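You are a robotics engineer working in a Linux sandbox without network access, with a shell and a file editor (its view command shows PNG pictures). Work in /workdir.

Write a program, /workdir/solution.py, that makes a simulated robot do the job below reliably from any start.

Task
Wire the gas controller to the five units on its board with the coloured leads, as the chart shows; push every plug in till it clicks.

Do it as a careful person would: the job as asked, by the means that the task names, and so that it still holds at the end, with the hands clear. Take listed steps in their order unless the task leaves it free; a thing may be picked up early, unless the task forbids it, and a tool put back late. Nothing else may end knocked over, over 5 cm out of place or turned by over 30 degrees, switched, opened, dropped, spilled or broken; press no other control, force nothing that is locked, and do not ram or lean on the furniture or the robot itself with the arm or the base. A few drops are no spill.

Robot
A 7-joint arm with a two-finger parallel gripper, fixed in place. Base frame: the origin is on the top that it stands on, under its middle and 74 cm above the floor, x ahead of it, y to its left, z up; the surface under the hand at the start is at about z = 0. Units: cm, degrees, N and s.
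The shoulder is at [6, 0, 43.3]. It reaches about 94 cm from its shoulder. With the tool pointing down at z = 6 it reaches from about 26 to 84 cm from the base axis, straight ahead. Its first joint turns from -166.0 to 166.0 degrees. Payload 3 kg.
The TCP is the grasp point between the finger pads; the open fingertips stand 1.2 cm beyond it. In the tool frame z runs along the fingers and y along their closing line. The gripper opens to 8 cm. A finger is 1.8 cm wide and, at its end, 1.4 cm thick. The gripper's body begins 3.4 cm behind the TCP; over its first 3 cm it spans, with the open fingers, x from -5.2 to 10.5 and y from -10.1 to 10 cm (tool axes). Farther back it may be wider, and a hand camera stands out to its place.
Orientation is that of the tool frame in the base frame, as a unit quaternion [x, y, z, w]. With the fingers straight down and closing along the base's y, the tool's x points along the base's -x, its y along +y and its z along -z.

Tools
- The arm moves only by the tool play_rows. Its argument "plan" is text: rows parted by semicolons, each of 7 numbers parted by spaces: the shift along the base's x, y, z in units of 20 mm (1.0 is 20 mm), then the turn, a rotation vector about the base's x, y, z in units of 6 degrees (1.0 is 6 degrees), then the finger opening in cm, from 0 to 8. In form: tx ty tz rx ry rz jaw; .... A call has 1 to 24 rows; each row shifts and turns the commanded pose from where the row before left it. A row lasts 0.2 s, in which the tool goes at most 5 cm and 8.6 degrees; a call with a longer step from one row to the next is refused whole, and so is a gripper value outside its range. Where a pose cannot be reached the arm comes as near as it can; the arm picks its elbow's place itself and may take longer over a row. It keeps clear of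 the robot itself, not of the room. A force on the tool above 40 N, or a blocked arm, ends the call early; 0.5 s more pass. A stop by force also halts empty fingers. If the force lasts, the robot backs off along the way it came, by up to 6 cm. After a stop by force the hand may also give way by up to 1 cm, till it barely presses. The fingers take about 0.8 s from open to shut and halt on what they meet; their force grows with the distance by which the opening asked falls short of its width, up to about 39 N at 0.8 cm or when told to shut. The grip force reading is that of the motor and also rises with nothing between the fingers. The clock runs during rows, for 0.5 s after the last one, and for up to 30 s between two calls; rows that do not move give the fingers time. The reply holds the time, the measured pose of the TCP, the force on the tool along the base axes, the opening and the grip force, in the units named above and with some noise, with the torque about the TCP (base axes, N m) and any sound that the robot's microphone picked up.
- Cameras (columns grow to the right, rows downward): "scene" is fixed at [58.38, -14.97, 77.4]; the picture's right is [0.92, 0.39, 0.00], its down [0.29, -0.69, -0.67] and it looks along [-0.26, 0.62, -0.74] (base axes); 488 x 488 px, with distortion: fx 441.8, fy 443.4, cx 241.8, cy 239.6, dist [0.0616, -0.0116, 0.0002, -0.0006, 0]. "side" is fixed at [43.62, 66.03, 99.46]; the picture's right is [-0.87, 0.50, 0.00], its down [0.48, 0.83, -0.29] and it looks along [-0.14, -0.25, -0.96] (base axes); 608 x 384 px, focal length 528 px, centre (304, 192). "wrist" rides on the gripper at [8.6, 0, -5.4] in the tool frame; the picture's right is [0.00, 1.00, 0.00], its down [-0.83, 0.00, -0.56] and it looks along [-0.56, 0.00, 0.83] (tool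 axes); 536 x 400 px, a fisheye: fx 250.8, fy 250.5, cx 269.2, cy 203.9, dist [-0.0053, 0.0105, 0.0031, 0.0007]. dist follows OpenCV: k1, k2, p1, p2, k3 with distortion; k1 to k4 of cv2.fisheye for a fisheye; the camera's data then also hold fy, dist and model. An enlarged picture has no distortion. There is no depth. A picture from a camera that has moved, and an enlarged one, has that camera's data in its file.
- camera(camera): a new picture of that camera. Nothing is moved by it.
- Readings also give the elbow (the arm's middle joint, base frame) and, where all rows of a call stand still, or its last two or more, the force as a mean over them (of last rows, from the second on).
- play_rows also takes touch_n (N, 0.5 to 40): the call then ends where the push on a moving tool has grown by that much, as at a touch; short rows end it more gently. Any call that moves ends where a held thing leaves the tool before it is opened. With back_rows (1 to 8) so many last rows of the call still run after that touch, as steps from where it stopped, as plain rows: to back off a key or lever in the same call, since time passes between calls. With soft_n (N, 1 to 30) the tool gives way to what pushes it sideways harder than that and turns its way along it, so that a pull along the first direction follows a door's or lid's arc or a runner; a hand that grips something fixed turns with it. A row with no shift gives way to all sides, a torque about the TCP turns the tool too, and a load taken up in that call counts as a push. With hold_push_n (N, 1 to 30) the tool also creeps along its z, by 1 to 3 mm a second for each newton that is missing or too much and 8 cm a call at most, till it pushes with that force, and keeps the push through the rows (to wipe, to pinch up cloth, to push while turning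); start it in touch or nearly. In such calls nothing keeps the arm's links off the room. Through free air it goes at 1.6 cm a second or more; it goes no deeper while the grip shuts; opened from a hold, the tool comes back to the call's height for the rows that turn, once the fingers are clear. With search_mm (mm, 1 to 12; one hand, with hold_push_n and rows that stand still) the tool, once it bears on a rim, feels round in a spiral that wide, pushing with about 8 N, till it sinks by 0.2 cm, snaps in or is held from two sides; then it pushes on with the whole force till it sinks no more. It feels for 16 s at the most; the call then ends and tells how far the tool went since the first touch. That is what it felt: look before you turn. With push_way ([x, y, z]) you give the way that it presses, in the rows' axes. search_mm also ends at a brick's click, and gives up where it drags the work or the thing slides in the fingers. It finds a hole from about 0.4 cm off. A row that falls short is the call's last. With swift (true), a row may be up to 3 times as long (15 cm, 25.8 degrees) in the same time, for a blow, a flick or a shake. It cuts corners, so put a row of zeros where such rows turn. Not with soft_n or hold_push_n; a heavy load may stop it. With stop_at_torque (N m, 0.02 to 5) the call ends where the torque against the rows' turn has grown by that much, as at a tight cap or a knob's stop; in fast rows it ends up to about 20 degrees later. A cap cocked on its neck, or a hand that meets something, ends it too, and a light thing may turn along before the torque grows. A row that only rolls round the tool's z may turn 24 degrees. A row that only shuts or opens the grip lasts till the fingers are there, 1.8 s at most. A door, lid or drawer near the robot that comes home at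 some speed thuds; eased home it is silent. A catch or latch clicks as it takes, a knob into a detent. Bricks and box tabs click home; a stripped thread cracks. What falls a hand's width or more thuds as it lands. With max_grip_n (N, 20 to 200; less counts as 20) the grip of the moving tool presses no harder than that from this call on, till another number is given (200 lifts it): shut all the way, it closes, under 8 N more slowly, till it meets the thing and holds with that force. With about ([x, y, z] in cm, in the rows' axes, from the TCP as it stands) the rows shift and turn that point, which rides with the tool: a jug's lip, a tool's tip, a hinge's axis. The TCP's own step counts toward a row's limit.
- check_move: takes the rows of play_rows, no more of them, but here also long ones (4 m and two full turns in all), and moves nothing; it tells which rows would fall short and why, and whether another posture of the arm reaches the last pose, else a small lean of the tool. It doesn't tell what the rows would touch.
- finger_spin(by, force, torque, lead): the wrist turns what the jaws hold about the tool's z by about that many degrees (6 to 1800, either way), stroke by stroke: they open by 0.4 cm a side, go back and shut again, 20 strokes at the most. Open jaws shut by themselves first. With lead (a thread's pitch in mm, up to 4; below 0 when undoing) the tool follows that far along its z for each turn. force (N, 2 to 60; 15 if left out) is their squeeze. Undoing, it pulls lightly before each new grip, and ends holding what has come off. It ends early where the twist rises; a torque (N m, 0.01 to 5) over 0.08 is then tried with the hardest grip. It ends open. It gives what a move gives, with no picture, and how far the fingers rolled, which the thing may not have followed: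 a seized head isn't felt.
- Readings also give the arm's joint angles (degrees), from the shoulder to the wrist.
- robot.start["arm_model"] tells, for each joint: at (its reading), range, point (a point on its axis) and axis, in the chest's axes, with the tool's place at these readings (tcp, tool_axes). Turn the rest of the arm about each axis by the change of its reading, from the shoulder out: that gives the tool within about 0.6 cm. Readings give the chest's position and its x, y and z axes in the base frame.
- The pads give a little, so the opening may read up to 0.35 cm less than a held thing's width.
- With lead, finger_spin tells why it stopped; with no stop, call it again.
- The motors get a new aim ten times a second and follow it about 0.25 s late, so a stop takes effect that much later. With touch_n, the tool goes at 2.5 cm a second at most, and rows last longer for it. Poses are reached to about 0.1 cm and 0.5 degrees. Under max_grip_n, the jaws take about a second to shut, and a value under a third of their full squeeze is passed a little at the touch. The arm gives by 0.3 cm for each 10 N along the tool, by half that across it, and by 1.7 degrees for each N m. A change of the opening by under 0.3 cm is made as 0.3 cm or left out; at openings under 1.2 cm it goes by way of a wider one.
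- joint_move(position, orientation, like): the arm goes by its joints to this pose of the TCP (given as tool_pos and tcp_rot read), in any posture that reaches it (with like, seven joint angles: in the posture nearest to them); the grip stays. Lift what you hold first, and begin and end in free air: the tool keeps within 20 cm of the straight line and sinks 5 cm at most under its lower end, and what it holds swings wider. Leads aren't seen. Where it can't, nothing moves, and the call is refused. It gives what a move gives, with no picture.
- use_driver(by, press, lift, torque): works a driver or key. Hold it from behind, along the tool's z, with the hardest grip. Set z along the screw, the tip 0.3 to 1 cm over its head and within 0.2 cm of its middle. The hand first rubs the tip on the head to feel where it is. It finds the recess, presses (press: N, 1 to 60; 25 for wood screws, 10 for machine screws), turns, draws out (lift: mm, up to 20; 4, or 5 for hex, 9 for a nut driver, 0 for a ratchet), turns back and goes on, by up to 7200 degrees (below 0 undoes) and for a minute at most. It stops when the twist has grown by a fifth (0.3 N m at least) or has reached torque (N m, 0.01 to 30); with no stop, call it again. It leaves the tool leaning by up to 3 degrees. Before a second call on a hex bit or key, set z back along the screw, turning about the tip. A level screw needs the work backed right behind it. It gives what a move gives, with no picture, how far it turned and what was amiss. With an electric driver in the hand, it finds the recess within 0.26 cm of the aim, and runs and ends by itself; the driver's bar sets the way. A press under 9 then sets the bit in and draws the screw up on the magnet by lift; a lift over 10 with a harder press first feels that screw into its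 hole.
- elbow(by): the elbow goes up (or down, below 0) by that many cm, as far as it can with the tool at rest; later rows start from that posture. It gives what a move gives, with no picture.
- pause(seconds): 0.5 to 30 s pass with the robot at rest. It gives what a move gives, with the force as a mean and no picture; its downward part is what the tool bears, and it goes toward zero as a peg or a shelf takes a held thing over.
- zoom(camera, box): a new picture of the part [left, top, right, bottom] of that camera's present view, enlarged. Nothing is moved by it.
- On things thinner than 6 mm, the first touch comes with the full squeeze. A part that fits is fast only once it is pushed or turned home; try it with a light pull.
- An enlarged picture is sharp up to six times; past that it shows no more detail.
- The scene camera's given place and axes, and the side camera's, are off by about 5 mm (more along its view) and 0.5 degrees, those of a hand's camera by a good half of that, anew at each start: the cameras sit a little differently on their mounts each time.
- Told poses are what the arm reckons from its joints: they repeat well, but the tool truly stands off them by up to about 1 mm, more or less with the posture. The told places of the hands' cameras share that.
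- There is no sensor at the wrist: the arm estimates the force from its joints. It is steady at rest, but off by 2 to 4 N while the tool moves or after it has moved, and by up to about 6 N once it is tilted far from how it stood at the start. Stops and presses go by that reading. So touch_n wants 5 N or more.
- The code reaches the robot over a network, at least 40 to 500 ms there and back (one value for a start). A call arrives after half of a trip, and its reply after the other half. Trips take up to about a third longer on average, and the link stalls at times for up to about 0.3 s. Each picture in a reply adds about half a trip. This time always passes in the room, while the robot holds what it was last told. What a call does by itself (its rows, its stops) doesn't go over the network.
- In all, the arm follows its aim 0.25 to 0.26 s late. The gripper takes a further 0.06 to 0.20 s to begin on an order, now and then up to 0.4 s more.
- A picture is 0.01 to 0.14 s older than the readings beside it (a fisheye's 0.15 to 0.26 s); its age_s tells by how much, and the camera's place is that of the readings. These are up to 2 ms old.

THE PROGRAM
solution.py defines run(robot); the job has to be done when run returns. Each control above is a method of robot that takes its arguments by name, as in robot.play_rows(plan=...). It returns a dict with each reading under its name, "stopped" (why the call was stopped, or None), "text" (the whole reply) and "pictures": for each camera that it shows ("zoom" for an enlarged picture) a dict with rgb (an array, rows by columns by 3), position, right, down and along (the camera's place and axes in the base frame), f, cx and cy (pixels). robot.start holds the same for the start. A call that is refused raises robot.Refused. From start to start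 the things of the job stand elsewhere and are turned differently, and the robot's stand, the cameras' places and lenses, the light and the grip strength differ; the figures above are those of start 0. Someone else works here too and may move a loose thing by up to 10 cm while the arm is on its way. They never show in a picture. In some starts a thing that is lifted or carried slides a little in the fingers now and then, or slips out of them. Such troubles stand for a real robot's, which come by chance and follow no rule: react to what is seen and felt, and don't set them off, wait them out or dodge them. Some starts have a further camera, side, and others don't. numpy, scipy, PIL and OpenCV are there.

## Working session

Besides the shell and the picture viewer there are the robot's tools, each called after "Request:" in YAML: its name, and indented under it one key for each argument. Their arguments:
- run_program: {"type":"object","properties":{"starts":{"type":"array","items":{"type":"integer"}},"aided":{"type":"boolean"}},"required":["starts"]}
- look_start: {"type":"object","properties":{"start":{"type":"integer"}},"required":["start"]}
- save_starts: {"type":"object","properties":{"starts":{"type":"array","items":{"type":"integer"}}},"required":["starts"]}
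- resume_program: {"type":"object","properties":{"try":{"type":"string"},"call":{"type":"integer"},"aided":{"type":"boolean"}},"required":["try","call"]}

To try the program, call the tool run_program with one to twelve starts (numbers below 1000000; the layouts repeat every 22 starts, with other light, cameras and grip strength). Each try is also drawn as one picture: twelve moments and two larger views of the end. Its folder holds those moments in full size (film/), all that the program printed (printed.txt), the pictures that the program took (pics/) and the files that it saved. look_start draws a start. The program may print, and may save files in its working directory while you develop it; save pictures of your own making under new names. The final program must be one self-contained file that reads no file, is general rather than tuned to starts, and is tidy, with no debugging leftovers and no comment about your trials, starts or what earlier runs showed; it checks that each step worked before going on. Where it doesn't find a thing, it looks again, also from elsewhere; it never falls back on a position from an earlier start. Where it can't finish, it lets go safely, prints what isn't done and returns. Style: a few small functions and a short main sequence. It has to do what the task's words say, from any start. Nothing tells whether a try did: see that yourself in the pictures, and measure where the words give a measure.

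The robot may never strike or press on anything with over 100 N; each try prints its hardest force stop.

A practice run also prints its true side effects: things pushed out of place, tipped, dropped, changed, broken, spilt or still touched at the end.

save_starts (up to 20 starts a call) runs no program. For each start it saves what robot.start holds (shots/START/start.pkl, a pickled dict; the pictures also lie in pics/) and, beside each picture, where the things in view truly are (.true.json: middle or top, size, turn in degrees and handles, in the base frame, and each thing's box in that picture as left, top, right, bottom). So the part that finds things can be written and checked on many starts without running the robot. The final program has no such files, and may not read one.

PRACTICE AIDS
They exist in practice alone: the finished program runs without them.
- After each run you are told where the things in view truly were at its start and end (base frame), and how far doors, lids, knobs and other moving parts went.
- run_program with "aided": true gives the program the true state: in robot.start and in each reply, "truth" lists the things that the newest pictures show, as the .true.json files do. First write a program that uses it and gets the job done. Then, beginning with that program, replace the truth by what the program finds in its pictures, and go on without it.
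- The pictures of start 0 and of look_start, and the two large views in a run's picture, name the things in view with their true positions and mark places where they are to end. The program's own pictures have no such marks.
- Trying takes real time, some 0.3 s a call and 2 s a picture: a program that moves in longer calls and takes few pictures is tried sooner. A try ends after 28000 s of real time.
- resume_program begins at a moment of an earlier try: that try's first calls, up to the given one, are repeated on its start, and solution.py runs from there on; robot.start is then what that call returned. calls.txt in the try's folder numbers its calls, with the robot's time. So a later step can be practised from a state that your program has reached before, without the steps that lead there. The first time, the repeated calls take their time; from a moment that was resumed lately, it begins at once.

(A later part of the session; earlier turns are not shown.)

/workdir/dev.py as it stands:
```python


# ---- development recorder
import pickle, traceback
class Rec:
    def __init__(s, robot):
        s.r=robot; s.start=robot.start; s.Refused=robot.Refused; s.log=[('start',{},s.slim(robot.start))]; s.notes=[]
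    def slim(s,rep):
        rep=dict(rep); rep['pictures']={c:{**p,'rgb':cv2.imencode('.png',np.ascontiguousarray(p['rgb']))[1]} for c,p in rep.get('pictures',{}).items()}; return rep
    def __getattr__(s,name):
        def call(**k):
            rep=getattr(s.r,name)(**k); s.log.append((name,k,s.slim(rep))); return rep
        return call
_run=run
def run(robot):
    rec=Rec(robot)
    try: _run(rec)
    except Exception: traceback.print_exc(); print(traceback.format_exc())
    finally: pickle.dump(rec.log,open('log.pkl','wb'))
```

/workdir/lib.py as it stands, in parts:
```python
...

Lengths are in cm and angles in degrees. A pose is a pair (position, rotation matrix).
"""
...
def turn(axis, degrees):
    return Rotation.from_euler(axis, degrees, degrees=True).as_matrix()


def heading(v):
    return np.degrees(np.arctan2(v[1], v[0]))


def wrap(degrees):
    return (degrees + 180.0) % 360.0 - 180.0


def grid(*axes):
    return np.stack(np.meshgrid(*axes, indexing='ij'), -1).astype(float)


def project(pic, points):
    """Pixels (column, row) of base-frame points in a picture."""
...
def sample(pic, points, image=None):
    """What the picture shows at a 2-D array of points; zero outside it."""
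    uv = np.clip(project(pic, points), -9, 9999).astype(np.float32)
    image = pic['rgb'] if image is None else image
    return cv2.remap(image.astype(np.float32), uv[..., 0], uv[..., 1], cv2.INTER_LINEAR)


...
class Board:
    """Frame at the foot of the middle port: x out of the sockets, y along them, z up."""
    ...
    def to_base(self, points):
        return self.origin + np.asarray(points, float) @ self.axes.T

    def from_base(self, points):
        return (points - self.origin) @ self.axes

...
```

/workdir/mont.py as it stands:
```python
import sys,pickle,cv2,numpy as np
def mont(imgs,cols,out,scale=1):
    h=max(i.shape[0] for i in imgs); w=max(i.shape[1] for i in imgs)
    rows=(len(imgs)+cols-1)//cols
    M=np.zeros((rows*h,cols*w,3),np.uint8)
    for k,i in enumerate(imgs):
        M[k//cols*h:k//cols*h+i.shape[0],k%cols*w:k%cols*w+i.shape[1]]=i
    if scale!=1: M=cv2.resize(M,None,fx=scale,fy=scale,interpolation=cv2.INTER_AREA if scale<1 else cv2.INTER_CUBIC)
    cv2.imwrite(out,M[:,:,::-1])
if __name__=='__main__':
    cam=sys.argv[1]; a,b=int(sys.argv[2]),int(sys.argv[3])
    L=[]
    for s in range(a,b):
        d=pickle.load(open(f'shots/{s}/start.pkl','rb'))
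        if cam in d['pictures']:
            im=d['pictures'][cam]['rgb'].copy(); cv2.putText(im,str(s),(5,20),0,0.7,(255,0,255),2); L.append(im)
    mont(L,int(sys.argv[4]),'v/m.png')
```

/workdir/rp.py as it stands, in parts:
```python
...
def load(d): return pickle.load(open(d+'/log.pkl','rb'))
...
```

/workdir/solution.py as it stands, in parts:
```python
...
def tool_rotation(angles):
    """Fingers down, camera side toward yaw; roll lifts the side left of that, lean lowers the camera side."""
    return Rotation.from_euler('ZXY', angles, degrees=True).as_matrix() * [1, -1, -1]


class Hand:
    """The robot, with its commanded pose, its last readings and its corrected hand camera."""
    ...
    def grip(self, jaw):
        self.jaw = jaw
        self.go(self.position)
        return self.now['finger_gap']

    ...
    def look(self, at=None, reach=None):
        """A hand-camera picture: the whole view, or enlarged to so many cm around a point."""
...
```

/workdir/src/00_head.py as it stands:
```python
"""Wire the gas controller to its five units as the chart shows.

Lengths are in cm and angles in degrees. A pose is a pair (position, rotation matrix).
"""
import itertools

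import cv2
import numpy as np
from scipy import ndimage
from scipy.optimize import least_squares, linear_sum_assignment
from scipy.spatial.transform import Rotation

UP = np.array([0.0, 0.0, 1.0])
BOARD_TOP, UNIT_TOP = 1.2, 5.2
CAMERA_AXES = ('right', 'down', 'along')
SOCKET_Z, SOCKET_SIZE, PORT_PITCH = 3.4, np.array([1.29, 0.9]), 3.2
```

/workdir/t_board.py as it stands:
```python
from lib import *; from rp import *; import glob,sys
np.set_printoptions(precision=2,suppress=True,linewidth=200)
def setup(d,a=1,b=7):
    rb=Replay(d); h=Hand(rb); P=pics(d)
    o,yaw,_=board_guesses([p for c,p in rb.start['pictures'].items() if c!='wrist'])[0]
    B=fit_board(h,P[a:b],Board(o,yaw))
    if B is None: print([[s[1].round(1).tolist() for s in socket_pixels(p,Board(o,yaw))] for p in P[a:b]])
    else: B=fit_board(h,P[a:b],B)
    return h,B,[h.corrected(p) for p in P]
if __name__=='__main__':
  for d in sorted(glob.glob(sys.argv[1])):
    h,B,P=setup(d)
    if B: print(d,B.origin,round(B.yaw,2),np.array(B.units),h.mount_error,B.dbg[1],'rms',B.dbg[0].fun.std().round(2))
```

```bash
cd /workdir; cat > t_col.py <<'E'
from t_board import *
import pickle
data=[]
for d in sorted(glob.glob('runs/009*')):
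    h,B,P=setup(d)
    T={tuple(t['centre']):t for n,k,r in load(d) for t in r.get('truth',[]) if 'plug' in t['name']}
    data.append((d,B.origin,B.yaw,B.units,h.mount_error,P,list(T.values())))
pickle.dump(data,open('data009.pkl','wb'))
E
python3 t_col.py; cat > t_col2.py <<'E'
from lib import *; import pickle
from mont import mont
data=pickle.load(open('data009.pkl','rb'))
img=np.full((900,900,3),128,np.uint8); img2=img.copy()
col=dict(red=(255,0,0),green=(0,200,0),blue=(0,0,255),yellow=(255,255,0),white=(255,255,255),table=(80,30,30))
for d,o,yaw,U,me,P,T in data:
    tabs=[]
    for p in P[7:]:
        L=np.log(cv2.GaussianBlur(p['rgb'],(0,0),1)+6.0); r,g,b=L.transpose(2,0,1)
        m=(r-g>0.15)&(r-g>1.3*(g-b))&(r-g<0.8); tab=np.median(L[m],0); tabs.append(np.exp(tab)-6)
        S={'table':L[m][np.random.randint(0,m.sum(),60)]} if p['kind']=='zoom' else {}
        for t in T:
            c=np.array(t['centre'])
            if np.linalg.norm(c-p['position'])>(18 if p['kind']=='zoom' else 30): continue
            uv=project(p,c+np.random.uniform(-.4,.4,(25,3))).round().astype(int)
            if uv.min()<0 or uv[:,0].max()>535 or uv[:,1].max()>=L.shape[0]: continue
            S[t['name'][:-5]]=L[uv[:,1],uv[:,0]]
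        for k,v in S.items():
            for r,g,b in v-tab:
                cv2.circle(img,(int(500+(r-g)*220),int(500-(g-b)*220)),1,col[k],-1)
                cv2.circle(img2,(int(500+(r-g)*220),int(500-((r+g+b)/3)*220)),1,col[k],-1)
    print(d,np.mean(tabs,0).round(),np.std(tabs,0).round())
for i in(img,img2):
    for k in np.arange(-2,2.1,.5): cv2.line(i,(int(500+k*220),0),(int(500+k*220),900),(90,90,90)); cv2.line(i,(0,int(500+k*220)),(900,int(500+k*220)),(90,90,90)); cv2.putText(i,str(k),(int(500+k*220),15),0,.5,(0,0,0)); cv2.putText(i,str(-k),(0,int(500+k*220)),0,.5,(0,0,0))
mont([img,img2],2,'v/m.png',0.75)
E
python3 t_col2.py
```

```text
runs/009_start13 [97. 65. 51.] [8. 6. 5.]
runs/009_start17 [79. 51. 39.] [5. 4. 3.]
runs/009_start18 [83. 57. 45.] [6. 4. 3.]
runs/009_start20 [91. 66. 55.] [6. 4. 3.]
runs/009_start4 [94. 68. 58.] [9. 7. 5.]
runs/009_start6 [98. 69. 55.] [8. 6. 4.]
runs/009_start8 [91. 61. 50.] [11.  8.  7.]
runs/009_start9 [80. 53. 42.] [7. 5. 4.]
```

View /workdir/v/m.png

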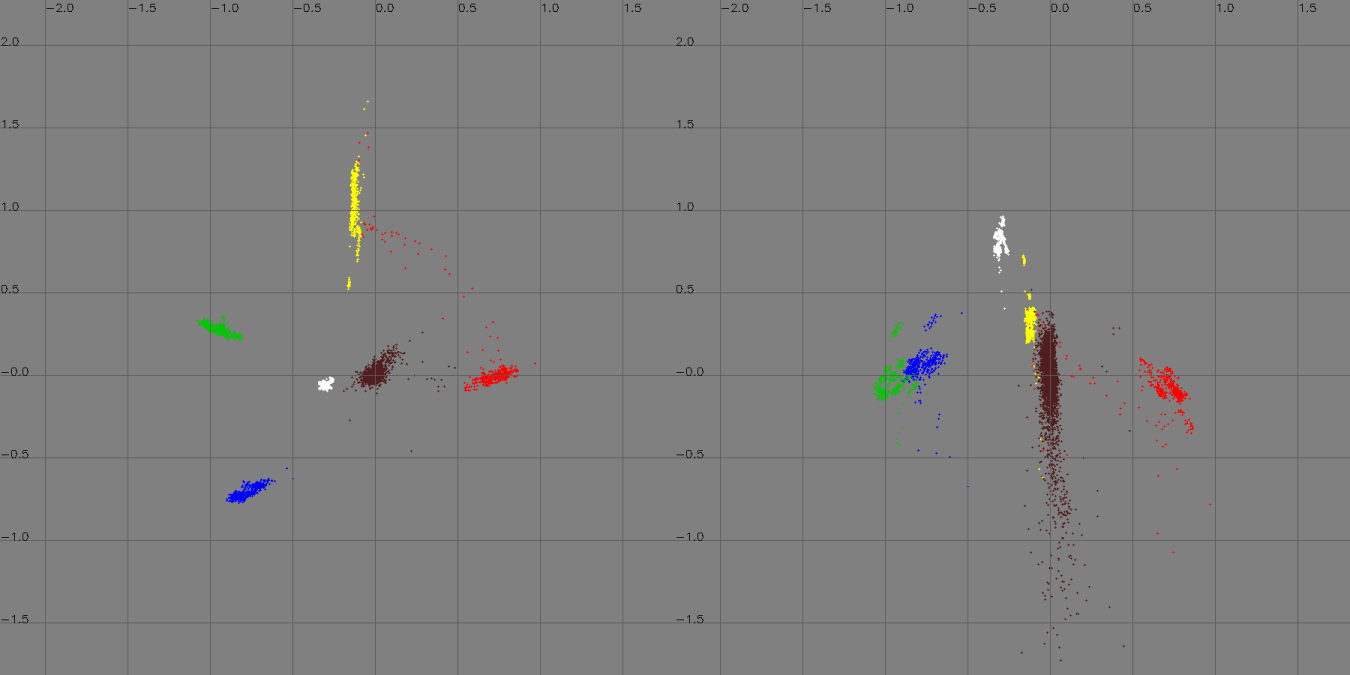

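```bash
cd /workdir; cat >> src/00_head.py <<'E'
PLUG_HALF, PLUG_ROUND, NOSE = np.array([1.3, 0.9, 0.8]), 0.12, 1.0
COLOURS = ('green', 'white', 'red', 'blue', 'yellow')
E
cat > src/40_plugs.py <<'E'


# ---------------------------------------------------------------- the leads

def table_colour(pics):
    logs = np.concatenate([np.log(pic['rgb'][::3, ::3].reshape(-1, 3) + 6.0) for pic in pics])
    r, g, b = logs.T
    return np.median(logs[(r - g > 0.15) & (r - g > 1.3 * (g - b)) & (r - g < 0.8)], 0)


def paint(pic, table):
    """Add to the picture, for each lead colour and for black, how much each pixel looks like it (0 to 1)."""
    r, g, b = (np.log(cv2.GaussianBlur(pic['rgb'].astype(np.float32), (0, 0), 0.5 + pic['f'] / 2000) + 6) - table).transpose(2, 0, 1)
    warm, sallow, light = r - g, g - b, (r + g + b) / 3
    tests = {'green': [(-warm - 0.35) / 0.4, (sallow + 0.2) / 0.25],
             'blue': [(-warm - 0.2) / 0.35, (-sallow - 0.2) / 0.3],
             'red': [(warm - 0.15) / 0.35, (0.6 - sallow) / 0.3],
             'yellow': [(sallow - 0.35) / 0.35, (warm + 0.6) / 0.2],
             'white': [(-warm - 0.06) / 0.18, (light + 0.35) / 0.7, (warm + 0.6) / 0.15, (0.35 - abs(sallow)) / 0.15],
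             'black': [(-light - 0.1) / 0.4, (-warm - 0.02) / 0.15, (warm + 0.6) / 0.15, (0.4 - abs(sallow)) / 0.15]}
    return {**pic, **{name: np.clip(np.min(t, 0), 0, 1).astype(np.float32) for name, t in tests.items()}}


def outline(pic, pose):
    """Points of the plug's body that lie on its outline in the picture, and the outward directions there."""
    corners = grid(*[(-h, h) for h in PLUG_HALF - PLUG_ROUND]).reshape(-1, 3)
    eye = (pic['position'] - pose[0]) @ pose[1]
    pixels = project(pic, pose[0] + corners @ pose[1].T).astype(np.float32)
    ring = corners[cv2.convexHull(pixels, returnPoints=False).ravel()]
    points, normals = [], []
    for a, b in zip(ring, np.roll(ring, 1, 0)):
        out = np.cross(b - a, a - eye)
        out *= np.sign(out @ a) / np.linalg.norm(out)
        for t in np.linspace(0.08, 0.92, 10):
            points.append(a + t * (b - a) + PLUG_ROUND * out)
            normals.append(out)
    return np.array(points), np.array(normals)


def fit_plug(pics, colour, pose, slack, reaches=(0.6, 0.35, 0.2, 0.12)):
    """Fit the body's outline to the colour's edges. Slack: likely shifts and turns in the plug's own axes."""
    def moved(p):
        return pose[0] + pose[1] @ (p[:3] * slack[:3]), pose[1] @ Rotation.from_rotvec(p[3:] * slack[3:], degrees=True).as_matrix()

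    def misfit(p):
        place, axes = moved(p)
        gaps = ((place + points @ axes.T - edges) * normals).sum(1) * weights
        return np.r_[np.sign(gaps) * np.sqrt(np.log1p((gaps / (reach / 4)) ** 2)) * reach / 4 / 0.06, p]

    p, slack = np.zeros(6), np.array(slack, float)
    for reach in reaches:
        place, axes = moved(p)
        steps, parts = np.linspace(-reach, reach, 41), []
        for pic in pics:
            points, normals = outline(pic, (place, axes))
            rays = (place + points @ axes.T)[:, None] + steps[:, None] * (normals @ axes.T)[:, None]
            drop = -ndimage.gaussian_filter1d(sample(pic, rays, pic[colour]), 0.03 / (steps[1] - steps[0]) + 1, order=1, mode='nearest')
            best = (drop * np.exp(-(steps / reach) ** 2)).argmax(1)
            weights = np.clip(np.maximum(drop, 0).sum(1) * 2, 0, 1) * (abs(steps[best]) < 0.9 * reach)
            parts.append((points, normals @ axes.T, rays[np.arange(len(best)), best], weights))
        points, normals, edges, weights = (np.concatenate(x) for x in zip(*parts))
        p = least_squares(misfit, p, method='lm').x
    place, axes = moved(p)
    gaps = ((place + points @ axes.T - edges) * normals).sum(1)
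    return (place, axes), np.mean((weights > 0.5) & (abs(gaps) < 0.08))


def plug_evidence(pic, colour, places, yaws):
    """How well a plug lying at each place with its nose toward each yaw explains the picture."""
    def seen(name, *axes):
        spots = grid(*axes).reshape(-1, 3)
        points = places[:, None, None] + np.array([spots @ turn('z', yaw).T for yaw in yaws])
        return sample(pic, points.reshape(-1, len(spots), 3), pic[name]).reshape(len(places), len(yaws), -1)

    body = seen(colour, [-1.1, -0.4, 0.4, 1.1], [-0.7, 0, 0.7], [0.75, 0]).mean(2)
    beside = seen(colour, [-1, 0, 1], [-1.3, 1.3], [-0.4, 0.6]).mean(2)
    ends = seen('black', [-1.8, 1.7, 2.1], [-0.2, 0.2], [0.3]).mean(2) + seen('black', [2.0], [-0.45, 0.45], [0.3]).mean(2)
    cord = seen(colour, [-2.6, -3.2], np.arange(-0.6, 0.7, 0.2), [-0.1])
    ahead = seen(colour, [2.6, 3.2], np.arange(-0.6, 0.7, 0.2), [-0.1])
    return body * (2 - beside + 0.5 * ends + 0.5 * (cord.max(2) - ahead.max(2))) / 2.5


def spot_plugs(pic, colour, area):
    """Plugs of a colour on the table within a grid of points: (evidence, pose), best first."""
    cell = np.linalg.norm(area[0, 1] - area[0, 0])
    fill = ndimage.uniform_filter(sample(pic, area, pic[colour]), int(1.7 / cell) | 1)
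    fill = ndimage.gaussian_filter(fill, 0.4 / cell)
    peaks = np.argwhere((fill == ndimage.maximum_filter(fill, int(2.5 / cell))) & (fill > 0.42))
    yaws, found = np.arange(0, 360, 10), []
    for peak in sorted(map(tuple, peaks), key=lambda peak: -fill[peak])[:6]:
        places = area[peak] + grid(*[np.arange(-0.6, 0.7, 0.2)] * 2, [0]).reshape(-1, 3)
        score = plug_evidence(pic, colour, places, yaws)
        i, j = np.unravel_index(score.argmax(), score.shape)
        if score[i, j] > 0.5:
            pose, match = fit_plug([pic], colour, (places[i], turn('z', yaws[j])), ON_TABLE)
            found.append((score[i, j] * match, pose))
    return sorted(found, key=lambda f: -f[0])
E
echo "ON_TABLE = (1, 1, 0.1, 3, 3, 20)" >> src/00_head.py
cat src/* > lib.py; cat > t_plug.py <<'E'
from lib import *; import pickle,time
from mont import mont
np.set_printoptions(precision=2,suppress=True,linewidth=200)
def draw(im,pic,pose,c=(255,0,255)):
    pts,_=outline(pic,pose)
    for uv in project(pic,pose[0]+pts@pose[1].T): cv2.circle(im,tuple(np.round(uv).astype(int).tolist()),1,c,-1)
    a,b=project(pic,[pose[0],pose[0]+pose[1][:,0]*2.3]).astype(int).tolist(); cv2.arrowedLine(im,tuple(a),tuple(b),(0,255,255),1)
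if __name__=='__main__':
  data=pickle.load(open('data009.pkl','rb')); ims=[]; E={'wrist':[],'zoom':[]}
  for d,o,yaw,U,me,P,T in data:
    B=Board(o,yaw); tab=table_colour(P[7:10])
    for p in P[7:]:
        p=paint(p,tab); im=p['rgb'].copy()
        if p['kind']=='wrist':
            v=B.from_base(p['position'])[1]; area=B.to_base(grid(np.arange(0.8,36,.2),np.arange(v-20,v+20,.2),[.8])[:,:,0])
        else: area=grid(np.arange(-3,3,.2),np.arange(-3,3,.2),[.8])[:,:,0]+[*p['pose'][0][:2],0]
        for c in COLOURS:
            for s,pose in spot_plugs(p,c,area):
                t=min((t for t in T if t['name'].startswith(c)),key=lambda t:np.linalg.norm(pose[0]-t['centre']))
                e=(pose[0]-t['centre'])@pose[1]; dy=wrap(heading(pose[1][:,0])-t['yaw']-90); draw(im,p,pose)
                E[p['kind']].append([*e,dy,s])
                if np.abs(e).max()>0.4 or abs(dy)>5 or s<0.55: print(d[-7:],p['kind'],c,t['centre'],e,round(dy),round(s,2)); ims.append(im)
  for k,e in E.items(): e=np.array(e); print(k,len(e),np.median(e,0),np.median(abs(e-np.median(e,0)),0)*1.5)
  mont(ims[:12],4,'v/m.png',0.8)
E
time python3 t_plug.py
```

```text
start13 wrist green [47.0, 63.6, 0.8] [0.12 0.17 0.  ] -9 0.55
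start13 wrist white [34.6, 56.4, 0.8] [ 0.03 -0.1   0.01] 7 1.16
start13 wrist yellow [31.3, 17.8, 0.9] [-9.9  10.79 -0.21] 41 0.1
start13 wrist yellow [31.3, 17.8, 0.9] [-0.47 -0.1  -0.07] -3 0.64
start13 zoom blue [25.2, 20.8, 0.8] [-0.56  0.21 -0.03] 0 1.17
start13 zoom yellow [31.3, 17.8, 0.9] [-0.73  0.19 -0.07] 1 1.0
start13 zoom green [40.6, 16.3, 0.8] [-0.87 -0.02  0.04] 0 1.03
start13 zoom yellow [38.7, 64.1, 0.8] [-0.4  -0.03  0.09] 0 0.96
start17 wrist green [43.9, 61.6, 0.8] [-0.32 -0.07 -0.02] 9 0.91
start17 wrist white [23.5, 53.4, 1.0] [-0.28 -0.35 -0.1 ] -11 1.02
start17 wrist white [23.5, 53.4, 1.0] [-4.11 -3.91 -0.19] -40 0.08
start17 wrist yellow [37.3, 62.7, 0.8] [-0.26 -0.2   0.03] 8 0.75
start17 wrist white [23.5, 53.4, 1.0] [-0.06 -0.22 -0.17] -10 0.86
start17 wrist red [31.4, 65.7, 0.8] [-0.18 -0.16  0.04] -6 0.86
start17 wrist yellow [37.3, 62.7, 0.8] [ 0.05 -0.16  0.01] -10 0.9
start17 wrist red [31.8, 17.8, 0.8] [-0.54  0.31  0.02] -1 0.91
start17 wrist blue [22.8, 15.6, 0.8] [-0.5   0.23  0.03] -3 1.02
start17 wrist yellow [42.4, 15.2, 0.8] [-0.25  0.16  0.05] -8 0.97
start17 zoom yellow [37.3, 62.7, 0.8] [-0.48 -0.28  0.09] 1 0.92
start18 wrist blue [25.0, 79.1, 0.9] [-0.16  0.02 -0.12] -35 1.02
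start18 wrist yellow [25.7, 58.7, 1.1] [-0.56  0.06 -0.28] 2 1.07
start18 wrist red [29.2, 24.8, 0.8] [-0.14 -0.05  0.06] 8 0.81
start18 wrist blue [21.7, 31.3, 0.9] [-0.11 -0.13 -0.12] 75 0.91
start18 wrist blue [21.7, 31.3, 0.9] [-0.44 -0.08 -0.1 ] 74 0.88
start18 zoom blue [21.7, 31.3, 0.9] [-0.61 -0.13 -0.13] 79 0.9
start18 zoom yellow [25.7, 58.7, 1.1] [-0.05  0.01 -0.29] -4 0.48
start20 wrist yellow [60.5, -37.3, 0.8] [-0.33  0.16  0.06] 8 1.24
start20 wrist red [28.2, -23.0, 0.8] [ 0.03 -0.17  0.06] 10 0.69
start20 wrist yellow [60.5, -37.3, 0.8] [-0.18  0.32 -0.01] 5 0.98
start20 wrist green [30.6, -39.9, 0.8] [-0.26 -0.24  0.04] -5 1.37
start20 wrist yellow [13.2, -43.6, 0.8] [-0.12 -0.28  0.02] -6 1.04
start20 zoom green [30.6, -39.9, 0.8] [-0.4   0.09  0.01] -1 1.15
_start4 wrist green [66.4, -44.0, 0.8] [-0.33  0.6   0.04] 9 0.31
_start4 wrist white [33.4, -23.2, 0.8] [-2.11 13.68  0.03] 84 0.07
_start4 wrist red [26.9, -23.9, 0.8] [-0.2   0.41  0.04] -6 0.87
_start4 zoom white [33.4, -23.2, 0.8] [-0.76 -0.2   0.03] 0 1.03
_start4 zoom green [66.4, -44.0, 0.8] [-0.58  0.11  0.03] 0 1.13
_start4 zoom blue [60.2, -28.0, 0.8] [-0.48  0.03  0.06] -1 1.14
_start6 wrist white [23.4, 57.6, 0.9] [-0.26 -0.17 -0.01] -9 1.03
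_start6 wrist green [46.0, 25.1, 0.8] [ 0.01  0.03 -0.02] 5 0.48
_start6 wrist red [21.2, 20.7, 0.8] [-0.47  0.19  0.01] -6 0.81
_start6 zoom yellow [41.4, 17.2, 0.8] [-0.44  0.09  0.08] 0 1.13
_start6 zoom green [46.0, 25.1, 0.8] [-0.43  0.09  0.02] 0 1.03
_start6 zoom blue [42.8, 36.6, 0.8] [-0.46  0.16 -0.03] 0 0.92
_start8 wrist yellow [42.4, 75.4, 0.8] [-0.2   0.48  0.04] -3 1.07
_start8 wrist red [29.5, 29.7, 0.8] [-0.34 -0.11  0.06] 7 0.95
_start8 wrist yellow [40.0, 27.6, 0.8] [-0.28 -0.22  0.02] -9 0.93
_start8 wrist red [29.5, 29.7, 0.8] [-0.43 -0.16  0.03] -5 1.03
_start8 wrist blue [22.8, 21.7, 0.8] [-0.39 -0.13 -0.01] -6 0.92
_start8 wrist yellow [40.0, 27.6, 0.8] [-0.41 -0.27  0.05] -3 1.11
_start8 zoom white [35.4, 10.1, 0.8] [-0.94 -0.05 -0.  ] 1 0.9
_start8 zoom red [29.5, 29.7, 0.8] [-0.51 -0.13  0.02] 1 1.15
_start9 wrist white [30.0, 63.2, 0.8] [-0.46 -0.02  0.09] 0 0.83
_start9 wrist red [26.5, 67.0, 0.8] [-0.49  0.01  0.1 ] -2 0.81
_start9 wrist yellow [32.9, 70.1, 0.8] [-0.57  0.11  0.04] 4 0.67
_start9 wrist green [40.5, 29.8, 0.8] [-0.43  0.06 -0.03] 0 1.27
_start9 wrist red [23.9, 19.4, 0.8] [-0.41  0.05  0.03] -2 0.79
_start9 zoom green [40.5, 29.8, 0.8] [-0.43 -0.06 -0.01] 1 1.15
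_start9 zoom red [26.5, 67.0, 0.8] [-0.43  0.11  0.08] 0 1.1
wrist 104 [-0.24  0.01  0.02 -0.56  0.99] [0.16 0.21 0.04 3.1  0.2 ]
zoom 55 [-0.35  0.01  0.03 -0.08  1.1 ] [0.12 0.16 0.05 0.86 0.1 ]
real	0m6.972s
user	0m6.970s
sys	0m0.144s
```

View /workdir/v/m.png

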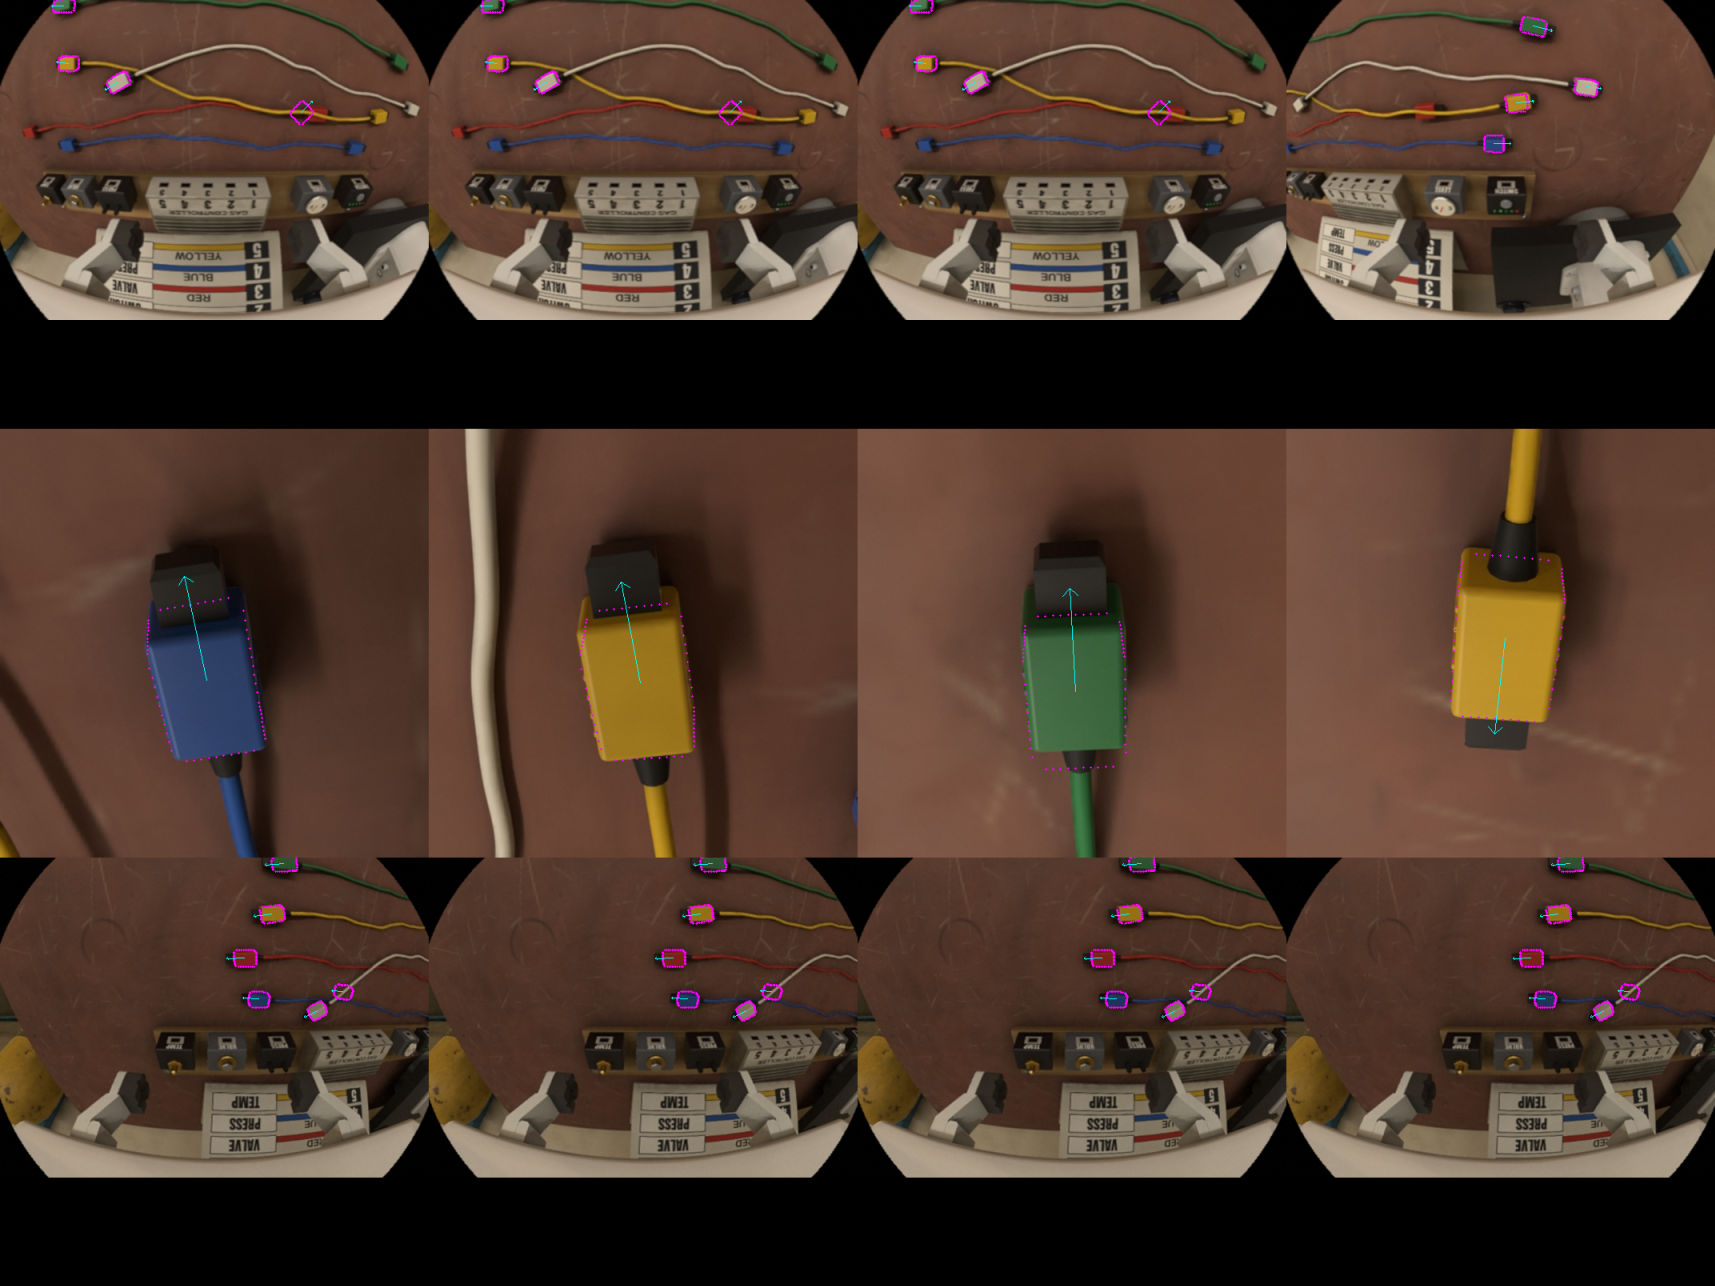

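```bash
cd /workdir; python3 - <<'E'
import re
s=open('src/40_plugs.py').read()
a=s.index('def outline'); b=s.index('def plug_evidence')
s=s[:a]+'''def hidden(eye, points, box):
    """Whether a box (middle, half sizes) lies between the eye and each point."""
    with np.errstate(divide='ignore', invalid='ignore'):
        cuts = np.array([(np.add(box[0], sign * np.array(box[1])) - eye) / (points - eye) for sign in (-1, 1)])
    enter, leave = cuts.min(0).max(-1), cuts.max(0).min(-1)
    return (enter < leave) & (enter < 1) & (leave > 0)


def outline(pic, pose, part, rounding, others):
    """Visible points on the outline of a part of the plug, and the outward directions there."""
    corners = grid(*[(-h, h) for h in np.array(part[1]) - rounding]).reshape(-1, 3)
    eye = (pic['position'] - pose[0]) @ pose[1]
    pixels = project(pic, pose[0] + (corners + part[0]) @ pose[1].T).astype(np.float32)
    ring = corners[cv2.convexHull(pixels, returnPoints=False).ravel()]
    points, normals = [], []
    for a, b in zip(ring, np.roll(ring, 1, 0)):
        out = np.cross(b - a, a + part[0] - eye)
        out *= np.sign(out @ a) / np.linalg.norm(out)
        for t in np.linspace(0.04, 0.96, int(3 + 6 * np.linalg.norm(b - a))):
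            points.append(part[0] + a + t * (b - a) + rounding * out)
            normals.append(out)
    points, normals = np.array(points), np.array(normals)
    free = ~np.any([hidden(eye, points, (c, np.add(half, 0.06))) for c, half in others], 0)
    return points[free], normals[free]


def find_edges(pic, colour, pose, reach):
    """For each outline point: it, its outward direction, the nearest edge in the picture and that edge's strength."""
    steps, found = np.linspace(-reach, reach, 41), []
    for name, part, rounding, others in ((colour, BODY, 0.12, [NOSE, BOOT]), ('black', NOSE, 0.05, [BODY])):
        points, normals = outline(pic, pose, part, rounding, others)
        if len(points):
            normals = normals @ pose[1].T
            rays = (pose[0] + points @ pose[1].T)[:, None] + steps[:, None] * normals[:, None]
            drop = -ndimage.gaussian_filter1d(sample(pic, rays, pic[name]), 1 + 0.6 / reach, order=1, mode='nearest')
            best = (drop * np.exp(-(steps / reach) ** 2)).argmax(1)
            strength = np.clip(np.maximum(drop, 0).sum(1) * 2, 0, 1) * (abs(steps[best]) < 0.9 * reach)
            found.append((points, normals, rays[np.arange(len(best)), best], strength))
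    return found


def fit_plug(pics, colour, pose, slack):
    """The plug's pose from its outline, and the share of the outline that fits.

    slack: the likely shifts along and turns about the plug's own axes (x is toward its nose).
    """
    def moved(p):
        shift, twist = np.split(p * slack, 2)
        return pose[0] + pose[1] @ shift, pose[1] @ Rotation.from_rotvec(twist, degrees=True).as_matrix()

    def gaps(p):
        place, axes = moved(p)
        return ((place + points @ axes.T - edges) * normals).sum(1)

    def misfit(p):
        d, scale = gaps(p) * strength, reach / 4
        return np.r_[np.sign(d) * np.sqrt(np.log1p((d / scale) ** 2)) * scale / 0.08, p]

    p = np.zeros(6)
    for reach in (0.6, 0.45, 0.3, 0.2, 0.13):
        found = [part for pic in pics for part in find_edges(pic, colour, moved(p), reach)]
        points, normals, edges, strength = (np.concatenate(x) for x in zip(*found))
        p = least_squares(misfit, p, method='lm').x
    fit_plug.dbg = points, normals, gaps(p), strength
    return moved(p), np.mean((strength > 0.5) & (abs(gaps(p)) < 0.08))


'''+s[b:]
open('src/40_plugs.py','w').write(s)
h=open('src/00_head.py').read()
h=re.sub(r'PLUG_HALF.*\n','BODY, NOSE, BOOT = ((0, 0, 0), (1.3, 0.9, 0.8)), ((1.8, 0, 0), (0.5, 0.6, 0.4)), ((-2.8, 0, 0), (1.5, 0.4, 0.4))\n',h)
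open('src/00_head.py','w').write(h)
E
cat src/* > lib.py; cat > t_dim.py <<'E'
import lib; from lib import *; import pickle
from mont import mont
np.set_printoptions(precision=3,suppress=True,linewidth=200)
def draw(im,pic,pose,c=(255,0,255)):
    for part,r,o in((lib.BODY,.12,[lib.NOSE,lib.BOOT]),(lib.NOSE,.05,[lib.BODY])):
        pts,_=outline(pic,pose,part,r,o)
        for uv in project(pic,pose[0]+pts@pose[1].T): cv2.circle(im,tuple(np.round(uv).astype(int).tolist()),1,c,-1)
if __name__=='__main__':
  data=pickle.load(open('data009.pkl','rb')); S=[]
  for d,o,yaw,U,me,P,T in data:
    tab=table_colour(P[7:10])
    for p in P[10:]:
        t=min(T,key=lambda t:np.linalg.norm(p['pose'][0][:2]-t['centre'][:2]))
        if t['centre'][2]==0.8: S.append((paint(p,tab),t['name'][:-5],(np.array(t['centre']),turn('z',t['yaw']+90))))
  for it in range(4):
    A=[];b=[];ims=[];E=[];M={}
    for p,c,pose0 in S:
        pose,m=fit_plug([p],c,(pose0[0]-0.2*pose0[1][:,0],pose0[1]),np.array(ON_TABLE)); E.append([*((pose[0]-pose0[0])@pose0[1]),m]); M.setdefault(c,[]).append(m)
        pts,n,g,s=fit_plug.dbg; nl=n@pose[1]; nose=pts[:,0]>lib.BODY[1][0]+0.03; sg=np.sign(pts)*nl
        J=np.c_[sg*~nose[:,None],nl[:,0]*nose*(pts[:,0]>2*lib.NOSE[0][0]-1.3-.1),sg[:,1:]*nose[:,None]]
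        Q=np.c_[nl[:,:2],np.cross(pts,nl)[:,2]]; k=(s>.5)&(abs(g)<.12); Q=Q[k]; Pn=np.eye(k.sum())-Q@np.linalg.pinv(Q)
        A.append(Pn@J[k]); b.append(-Pn@g[k]); im=p['rgb'].copy(); draw(im,p,pose); ims.append((m,im))
    x=np.linalg.lstsq(np.vstack(A+[np.eye(6)*1.5]),np.concatenate(b+[np.zeros(6)]),rcond=None)[0]
    tip=lib.NOSE[0][0]+lib.NOSE[1][0]+x[3]; half=np.array(lib.BODY[1])+x[:3]
    lib.BODY=((0,0,0),half); lib.NOSE=(((tip+half[0])/2,0,0),np.r_[(tip-half[0])/2,np.array(lib.NOSE[1][1:])+x[4:]])
    print(lib.BODY,lib.NOSE,np.mean(E,0),np.std(E,0),{c:np.mean(v).round(2) for c,v in M.items()})
  ims.sort(key=lambda x:x[0]); mont([i[1][80:456,100:436] for i in ims[:8]+ims[-2:]],5,'v/m.png',1)
E
python3 t_dim.py
```

```text
((0, 0, 0), array([1.358, 0.905, 0.757])) ((np.float64(1.8319561308935648), 0, 0), array([0.474, 0.598, 0.386])) [-0.335  0.006  0.018  0.943] [0.12  0.137 0.03  0.041] {'blue': np.float64(0.94), 'green': np.float64(0.96), 'red': np.float64(0.94), 'white': np.float64(0.94), 'yellow': np.float64(0.93)}
((0, 0, 0), array([1.384, 0.904, 0.757])) ((np.float64(1.8417657065450306), 0, 0), array([0.458, 0.596, 0.391])) [-0.34   0.004  0.011  0.956] [0.116 0.137 0.032 0.041] {'blue': np.float64(0.95), 'green': np.float64(0.98), 'red': np.float64(0.95), 'white': np.float64(0.96), 'yellow': np.float64(0.94)}
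((0, 0, 0), array([1.389, 0.902, 0.769])) ((np.float64(1.8310984853683407), 0, 0), array([0.443, 0.593, 0.424])) [-0.341  0.003  0.007  0.974] [0.114 0.136 0.034 0.038] {'blue': np.float64(0.97), 'green': np.float64(0.99), 'red': np.float64(0.97), 'white': np.float64(0.97), 'yellow': np.float64(0.97)}
((0, 0, 0), array([1.388, 0.901, 0.779])) ((np.float64(1.8190330505825654), 0, 0), array([0.431, 0.593, 0.452])) [-0.34   0.004  0.004  0.973] [0.113 0.135 0.034 0.041] {'blue': np.float64(0.97), 'green': np.float64(0.98), 'red': np.float64(0.97), 'white': np.float64(0.97), 'yellow': np.float64(0.97)}
```

View /workdir/v/m.png

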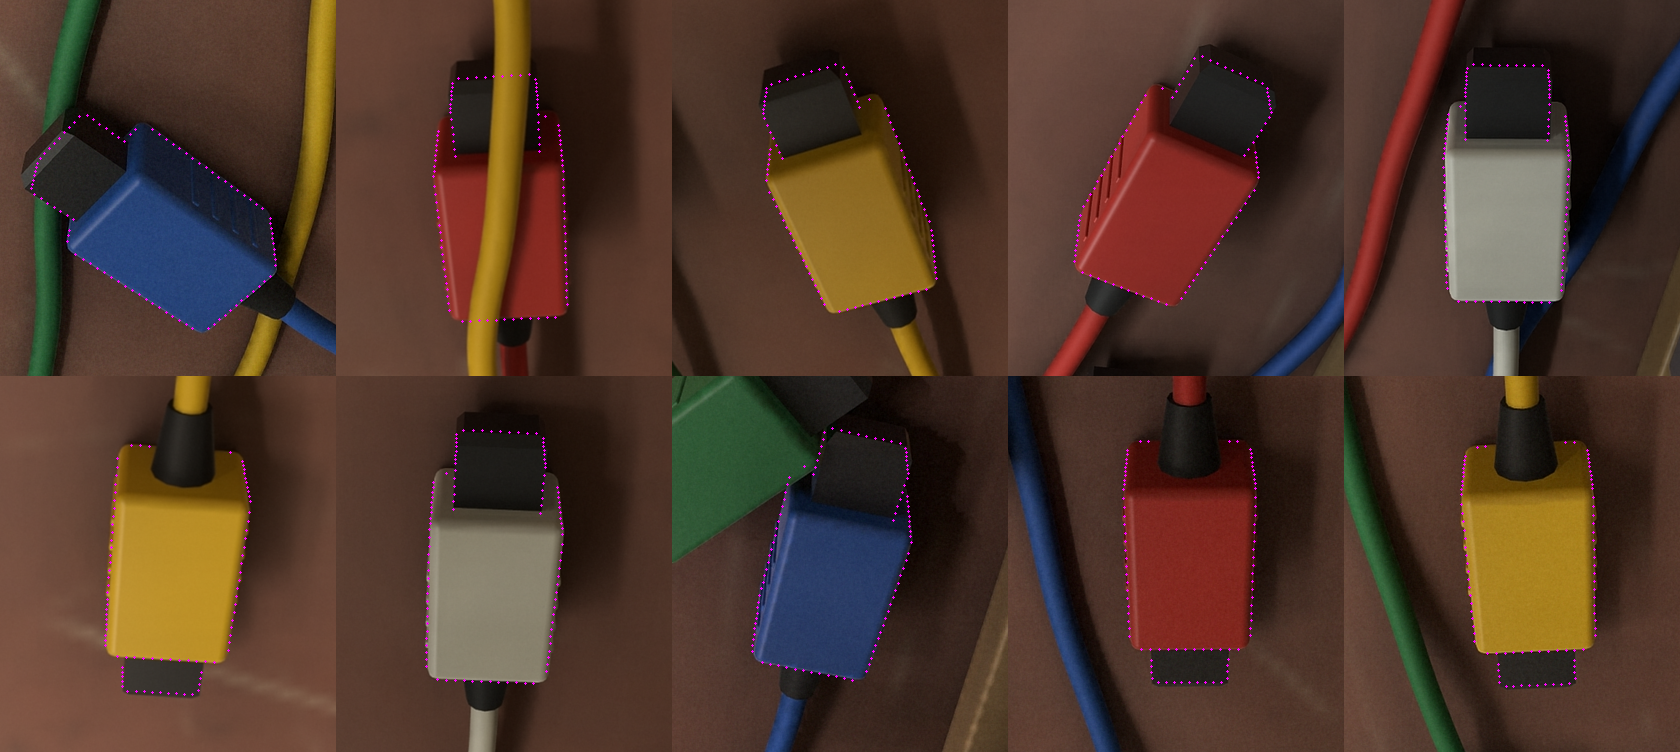

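```bash
cd /workdir; sed -i 's/^BODY, NOSE, BOOT = .*/BODY, NOSE, BOOT = ((0, 0, 0), (1.4, 0.9, 0.8)), ((1.93, 0, 0), (0.53, 0.6, 0.4)), ((-2.9, 0, 0), (1.5, 0.4, 0.4))/' src/00_head.py
cat > xh.py <<'E'

def brief(tag,r):
    print(tag,r['time'],r['tool_pos'],'F',r['ft_force'],'gap',r['finger_gap'],'j7',r['joint angles'][6],r['stopped'] or '',r.get('heard',''),[l for l in r['text'].split('\n') if 'reach' in l or 'search' in l or 'felt' in l or 'sank' in l])
def tp(robot,col,near,show=''):
    T=[t for c in('wrist','side','scene') for t in robot.camera(camera=c)['truth'] if t['name']==col+' plug']
    t=min(T,key=lambda t:np.linalg.norm(np.array(t['centre'][:2])-near[:2])); print('   truth',show,col,t['centre'],t['yaw'],t['tilt'],t['foot_top_z'])
    R=turn('z',t['yaw']+90); return np.array(t['centre'])-0.33*R[:,0],R
E
cat > x1.py <<'E'
def run(robot):
    h=Hand(robot)
    def go(*a,tag=None,**k):
        ok=h.go(*a,**k)
        if not ok or tag: brief(tag or 'FAIL',h.now)
    go([*h.position[:2],36]); go([32,50,20],(0,0,0)); h.grip(0)
    # press-drag sideways
    P,R=tp(robot,'blue',np.array([23,64])); ang=(0,0,15); low=1.2*np.cos(.26)+.9*np.sin(.26)
    go(P+[0,0,8],ang); go([P[0]-.55,P[1],1.6+low+.2],ang); go(h.position-[0,0,.35],tag='press'); go(h.position+[4,0,0],step=.5,tag='drag'); go(h.position+[0,0,6]); tp(robot,'blue',P,'press-drag side')
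    # press-drag along
    P,R=tp(robot,'white',np.array([33,53])); ang=(-105,0,0)
    go(P+[0,0,8],ang); go([P[0],P[1],3.0],ang); go(h.position-[0,0,.35],tag='press'); go(h.position+4*R[:,0],step=.5,tag='drag'); go(h.position+[0,0,6]); tp(robot,'white',P,'press-drag along')
    # scoop
    P,R=tp(robot,'green',np.array([44,57])); ang=(heading(R[:,0])+180,0,0); s=R[:,1]
    go(P-2.6*s+[0,0,8],ang); go(P-2.6*s+[0,0,1.0],ang); go(h.position+.4*s); go(h.position+2*s+[0,0,1.6],step=.3,tag='scoop'); go(h.position+[0,0,6]); tp(robot,'green',P,'scoop')
    # roll and drop
    h.grip(3.2); P,R=tp(robot,'yellow',np.array([38,66])); y=heading(R[:,0])+180
    go(P+[0,0,8],(y,0,0)); go(P+[0,0,1]); print(h.grip(0)); go(P+[0,0,7.5]); go(P+[0,0,7.2],(y,-60,0),tag='rolled'); h.look(); h.grip(4); h.look(); go(h.position-tool_rotation(h.angles)[:,2]*4,step=1); go(P+[0,0,12],(y,0,0)); tp(robot,'yellow',P,'drop'); h.look(P,7)
    tp(robot,'yellow',np.array([36,18]),'other end')
E
cat src/* xh.py x1.py dev.py > solution.py
```

```text
(no output)
```

Request:
run_program:
  starts: [0]
  aided: true

```text
start 0: the program ran to its end; ended at 55 s after 58 calls; force stops 0; side effects: none; picture: runs/010_start0/film.png
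truly, at the start (base frame, cm): white lead middle [26.8, 30.2, 0.3]; white plug middle [20.9, 7.3, 0.8], turned 173.0 degrees; white plug middle [33.0, 53.0, 0.8], turned -15.0 degrees; green lead middle [41.1, 33.9, 0.3]; green plug middle [37.8, 10.3, 0.8], turned 172.0 degrees; green plug middle [44.5, 57.6, 0.8], turned -8.0 degrees; blue lead middle [24.3, 40.7, 0.4]; blue plug middle [26.7, 17.0, 0.8], turned -173.0 degrees; blue plug middle [23.6, 64.6, 0.8], turned 0.0 degrees; red lead middle [32.2, 44.8, 0.3]; red plug middle [31.9, 20.9, 0.8], turned 179.0 degrees; red plug middle [32.6, 68.7, 0.8], turned -1.0 degrees; yellow lead middle [37.3, 42.3, 0.3]; yellow plug middle [36.1, 18.4, 0.8], turned 177.0 degrees; yellow plug middle [38.4, 66.2, 0.8], turned -3.0 degrees; wiring chart middle [-5.7, 48.9, 13.3], turned 92.0 degrees
truly, at the end (base frame, cm): white lead middle [27.2, 31.8, 0.4]; white plug middle [21.2, 8.7, 0.8], turned 165.0 degrees; white plug middle [33.4, 54.9, 0.8], turned -17.0 degrees; green lead middle [41.0, 33.9, 0.3]; green plug middle [37.8, 10.3, 0.8], turned 172.0 degrees; green plug middle [43.3, 57.8, 0.8], turned -3.0 degrees; blue lead middle [24.5, 40.8, 0.4]; blue plug middle [26.7, 17.0, 0.8], turned -174.0 degrees; blue plug middle [24.3, 64.7, 0.8], turned -4.0 degrees; red lead middle [32.2, 44.8, 0.3]; red plug middle [31.9, 20.9, 0.8], turned 179.0 degrees; red plug middle [32.6, 68.7, 0.8], turned -1.0 degrees; yellow lead middle [36.5, 43.5, 0.3]; yellow plug middle [36.1, 19.6, 0.8], turned 179.0 degrees; yellow plug middle [37.5, 67.4, 0.8], turned -5.0 degrees
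   truth  blue [23.6, 64.6, 0.8] 0.0 90 [0.0, 1.6]
press 13.6 [23.18, 64.31, 3.02] F [-0.6, -1.2, 3.0] gap 0.0 j7 -100.8   []
drag 16.0 [27.07, 64.25, 2.82] F [-0.7, -0.5, 0.4] gap 0.0 j7 -104.3   []
   truth press-drag side blue [24.3, 64.7, 0.8] -4.0 90 [0.0, 1.6]
   truth  white [33.0, 53.0, 0.8] -15.0 90 [0.0, 1.6]
press 24.9 [33.0, 52.7, 2.82] F [-0.2, -2.1, 2.8] gap 0.0 j7 -11.4   []
drag 27.2 [34.05, 56.59, 2.83] F [-1.0, -1.6, 4.4] gap 0.0 j7 -10.6   []
   truth press-drag along white [33.4, 54.9, 0.8] -17.0 88 [0.0, 1.7]
   truth  green [44.5, 57.6, 0.8] -8.0 90 [0.0, 1.6]
scoop 36.6 [44.69, 57.28, 3.46] F [-0.2, -0.5, 0.4] gap 0.0 j7 -24.4   []
   truth scoop green [43.3, 57.8, 0.8] -3.0 90 [0.0, 1.6]
   truth  yellow [38.4, 66.2, 0.8] -3.0 90 [0.0, 1.6]
1.71
rolled 47.8 [38.38, 65.8, 8.26] F [-0.2, -0.4, 1.2] gap 1.71 j7 -34.3   ['out of reach, approached as far as the arm can: row 5 (row 5: the arm is stretched; short by 0.1 cm and 3.0 degrees)']
FAIL 51.1 [39.25, 65.66, 9.64] F [-0.5, -1.1, 0.2] gap 4.0 j7 -34.1   ['out of reach, approached as far as the arm can: row 3 (row 3: the arm is stretched; short by 0.7 cm and 0.0 degrees)']
   truth drop yellow [37.5, 67.4, 0.8] -5.0 90 [0.0, 1.6]
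   truth other end yellow [36.1, 19.6, 0.8] 179.0 90 [0.0, 1.6]
```

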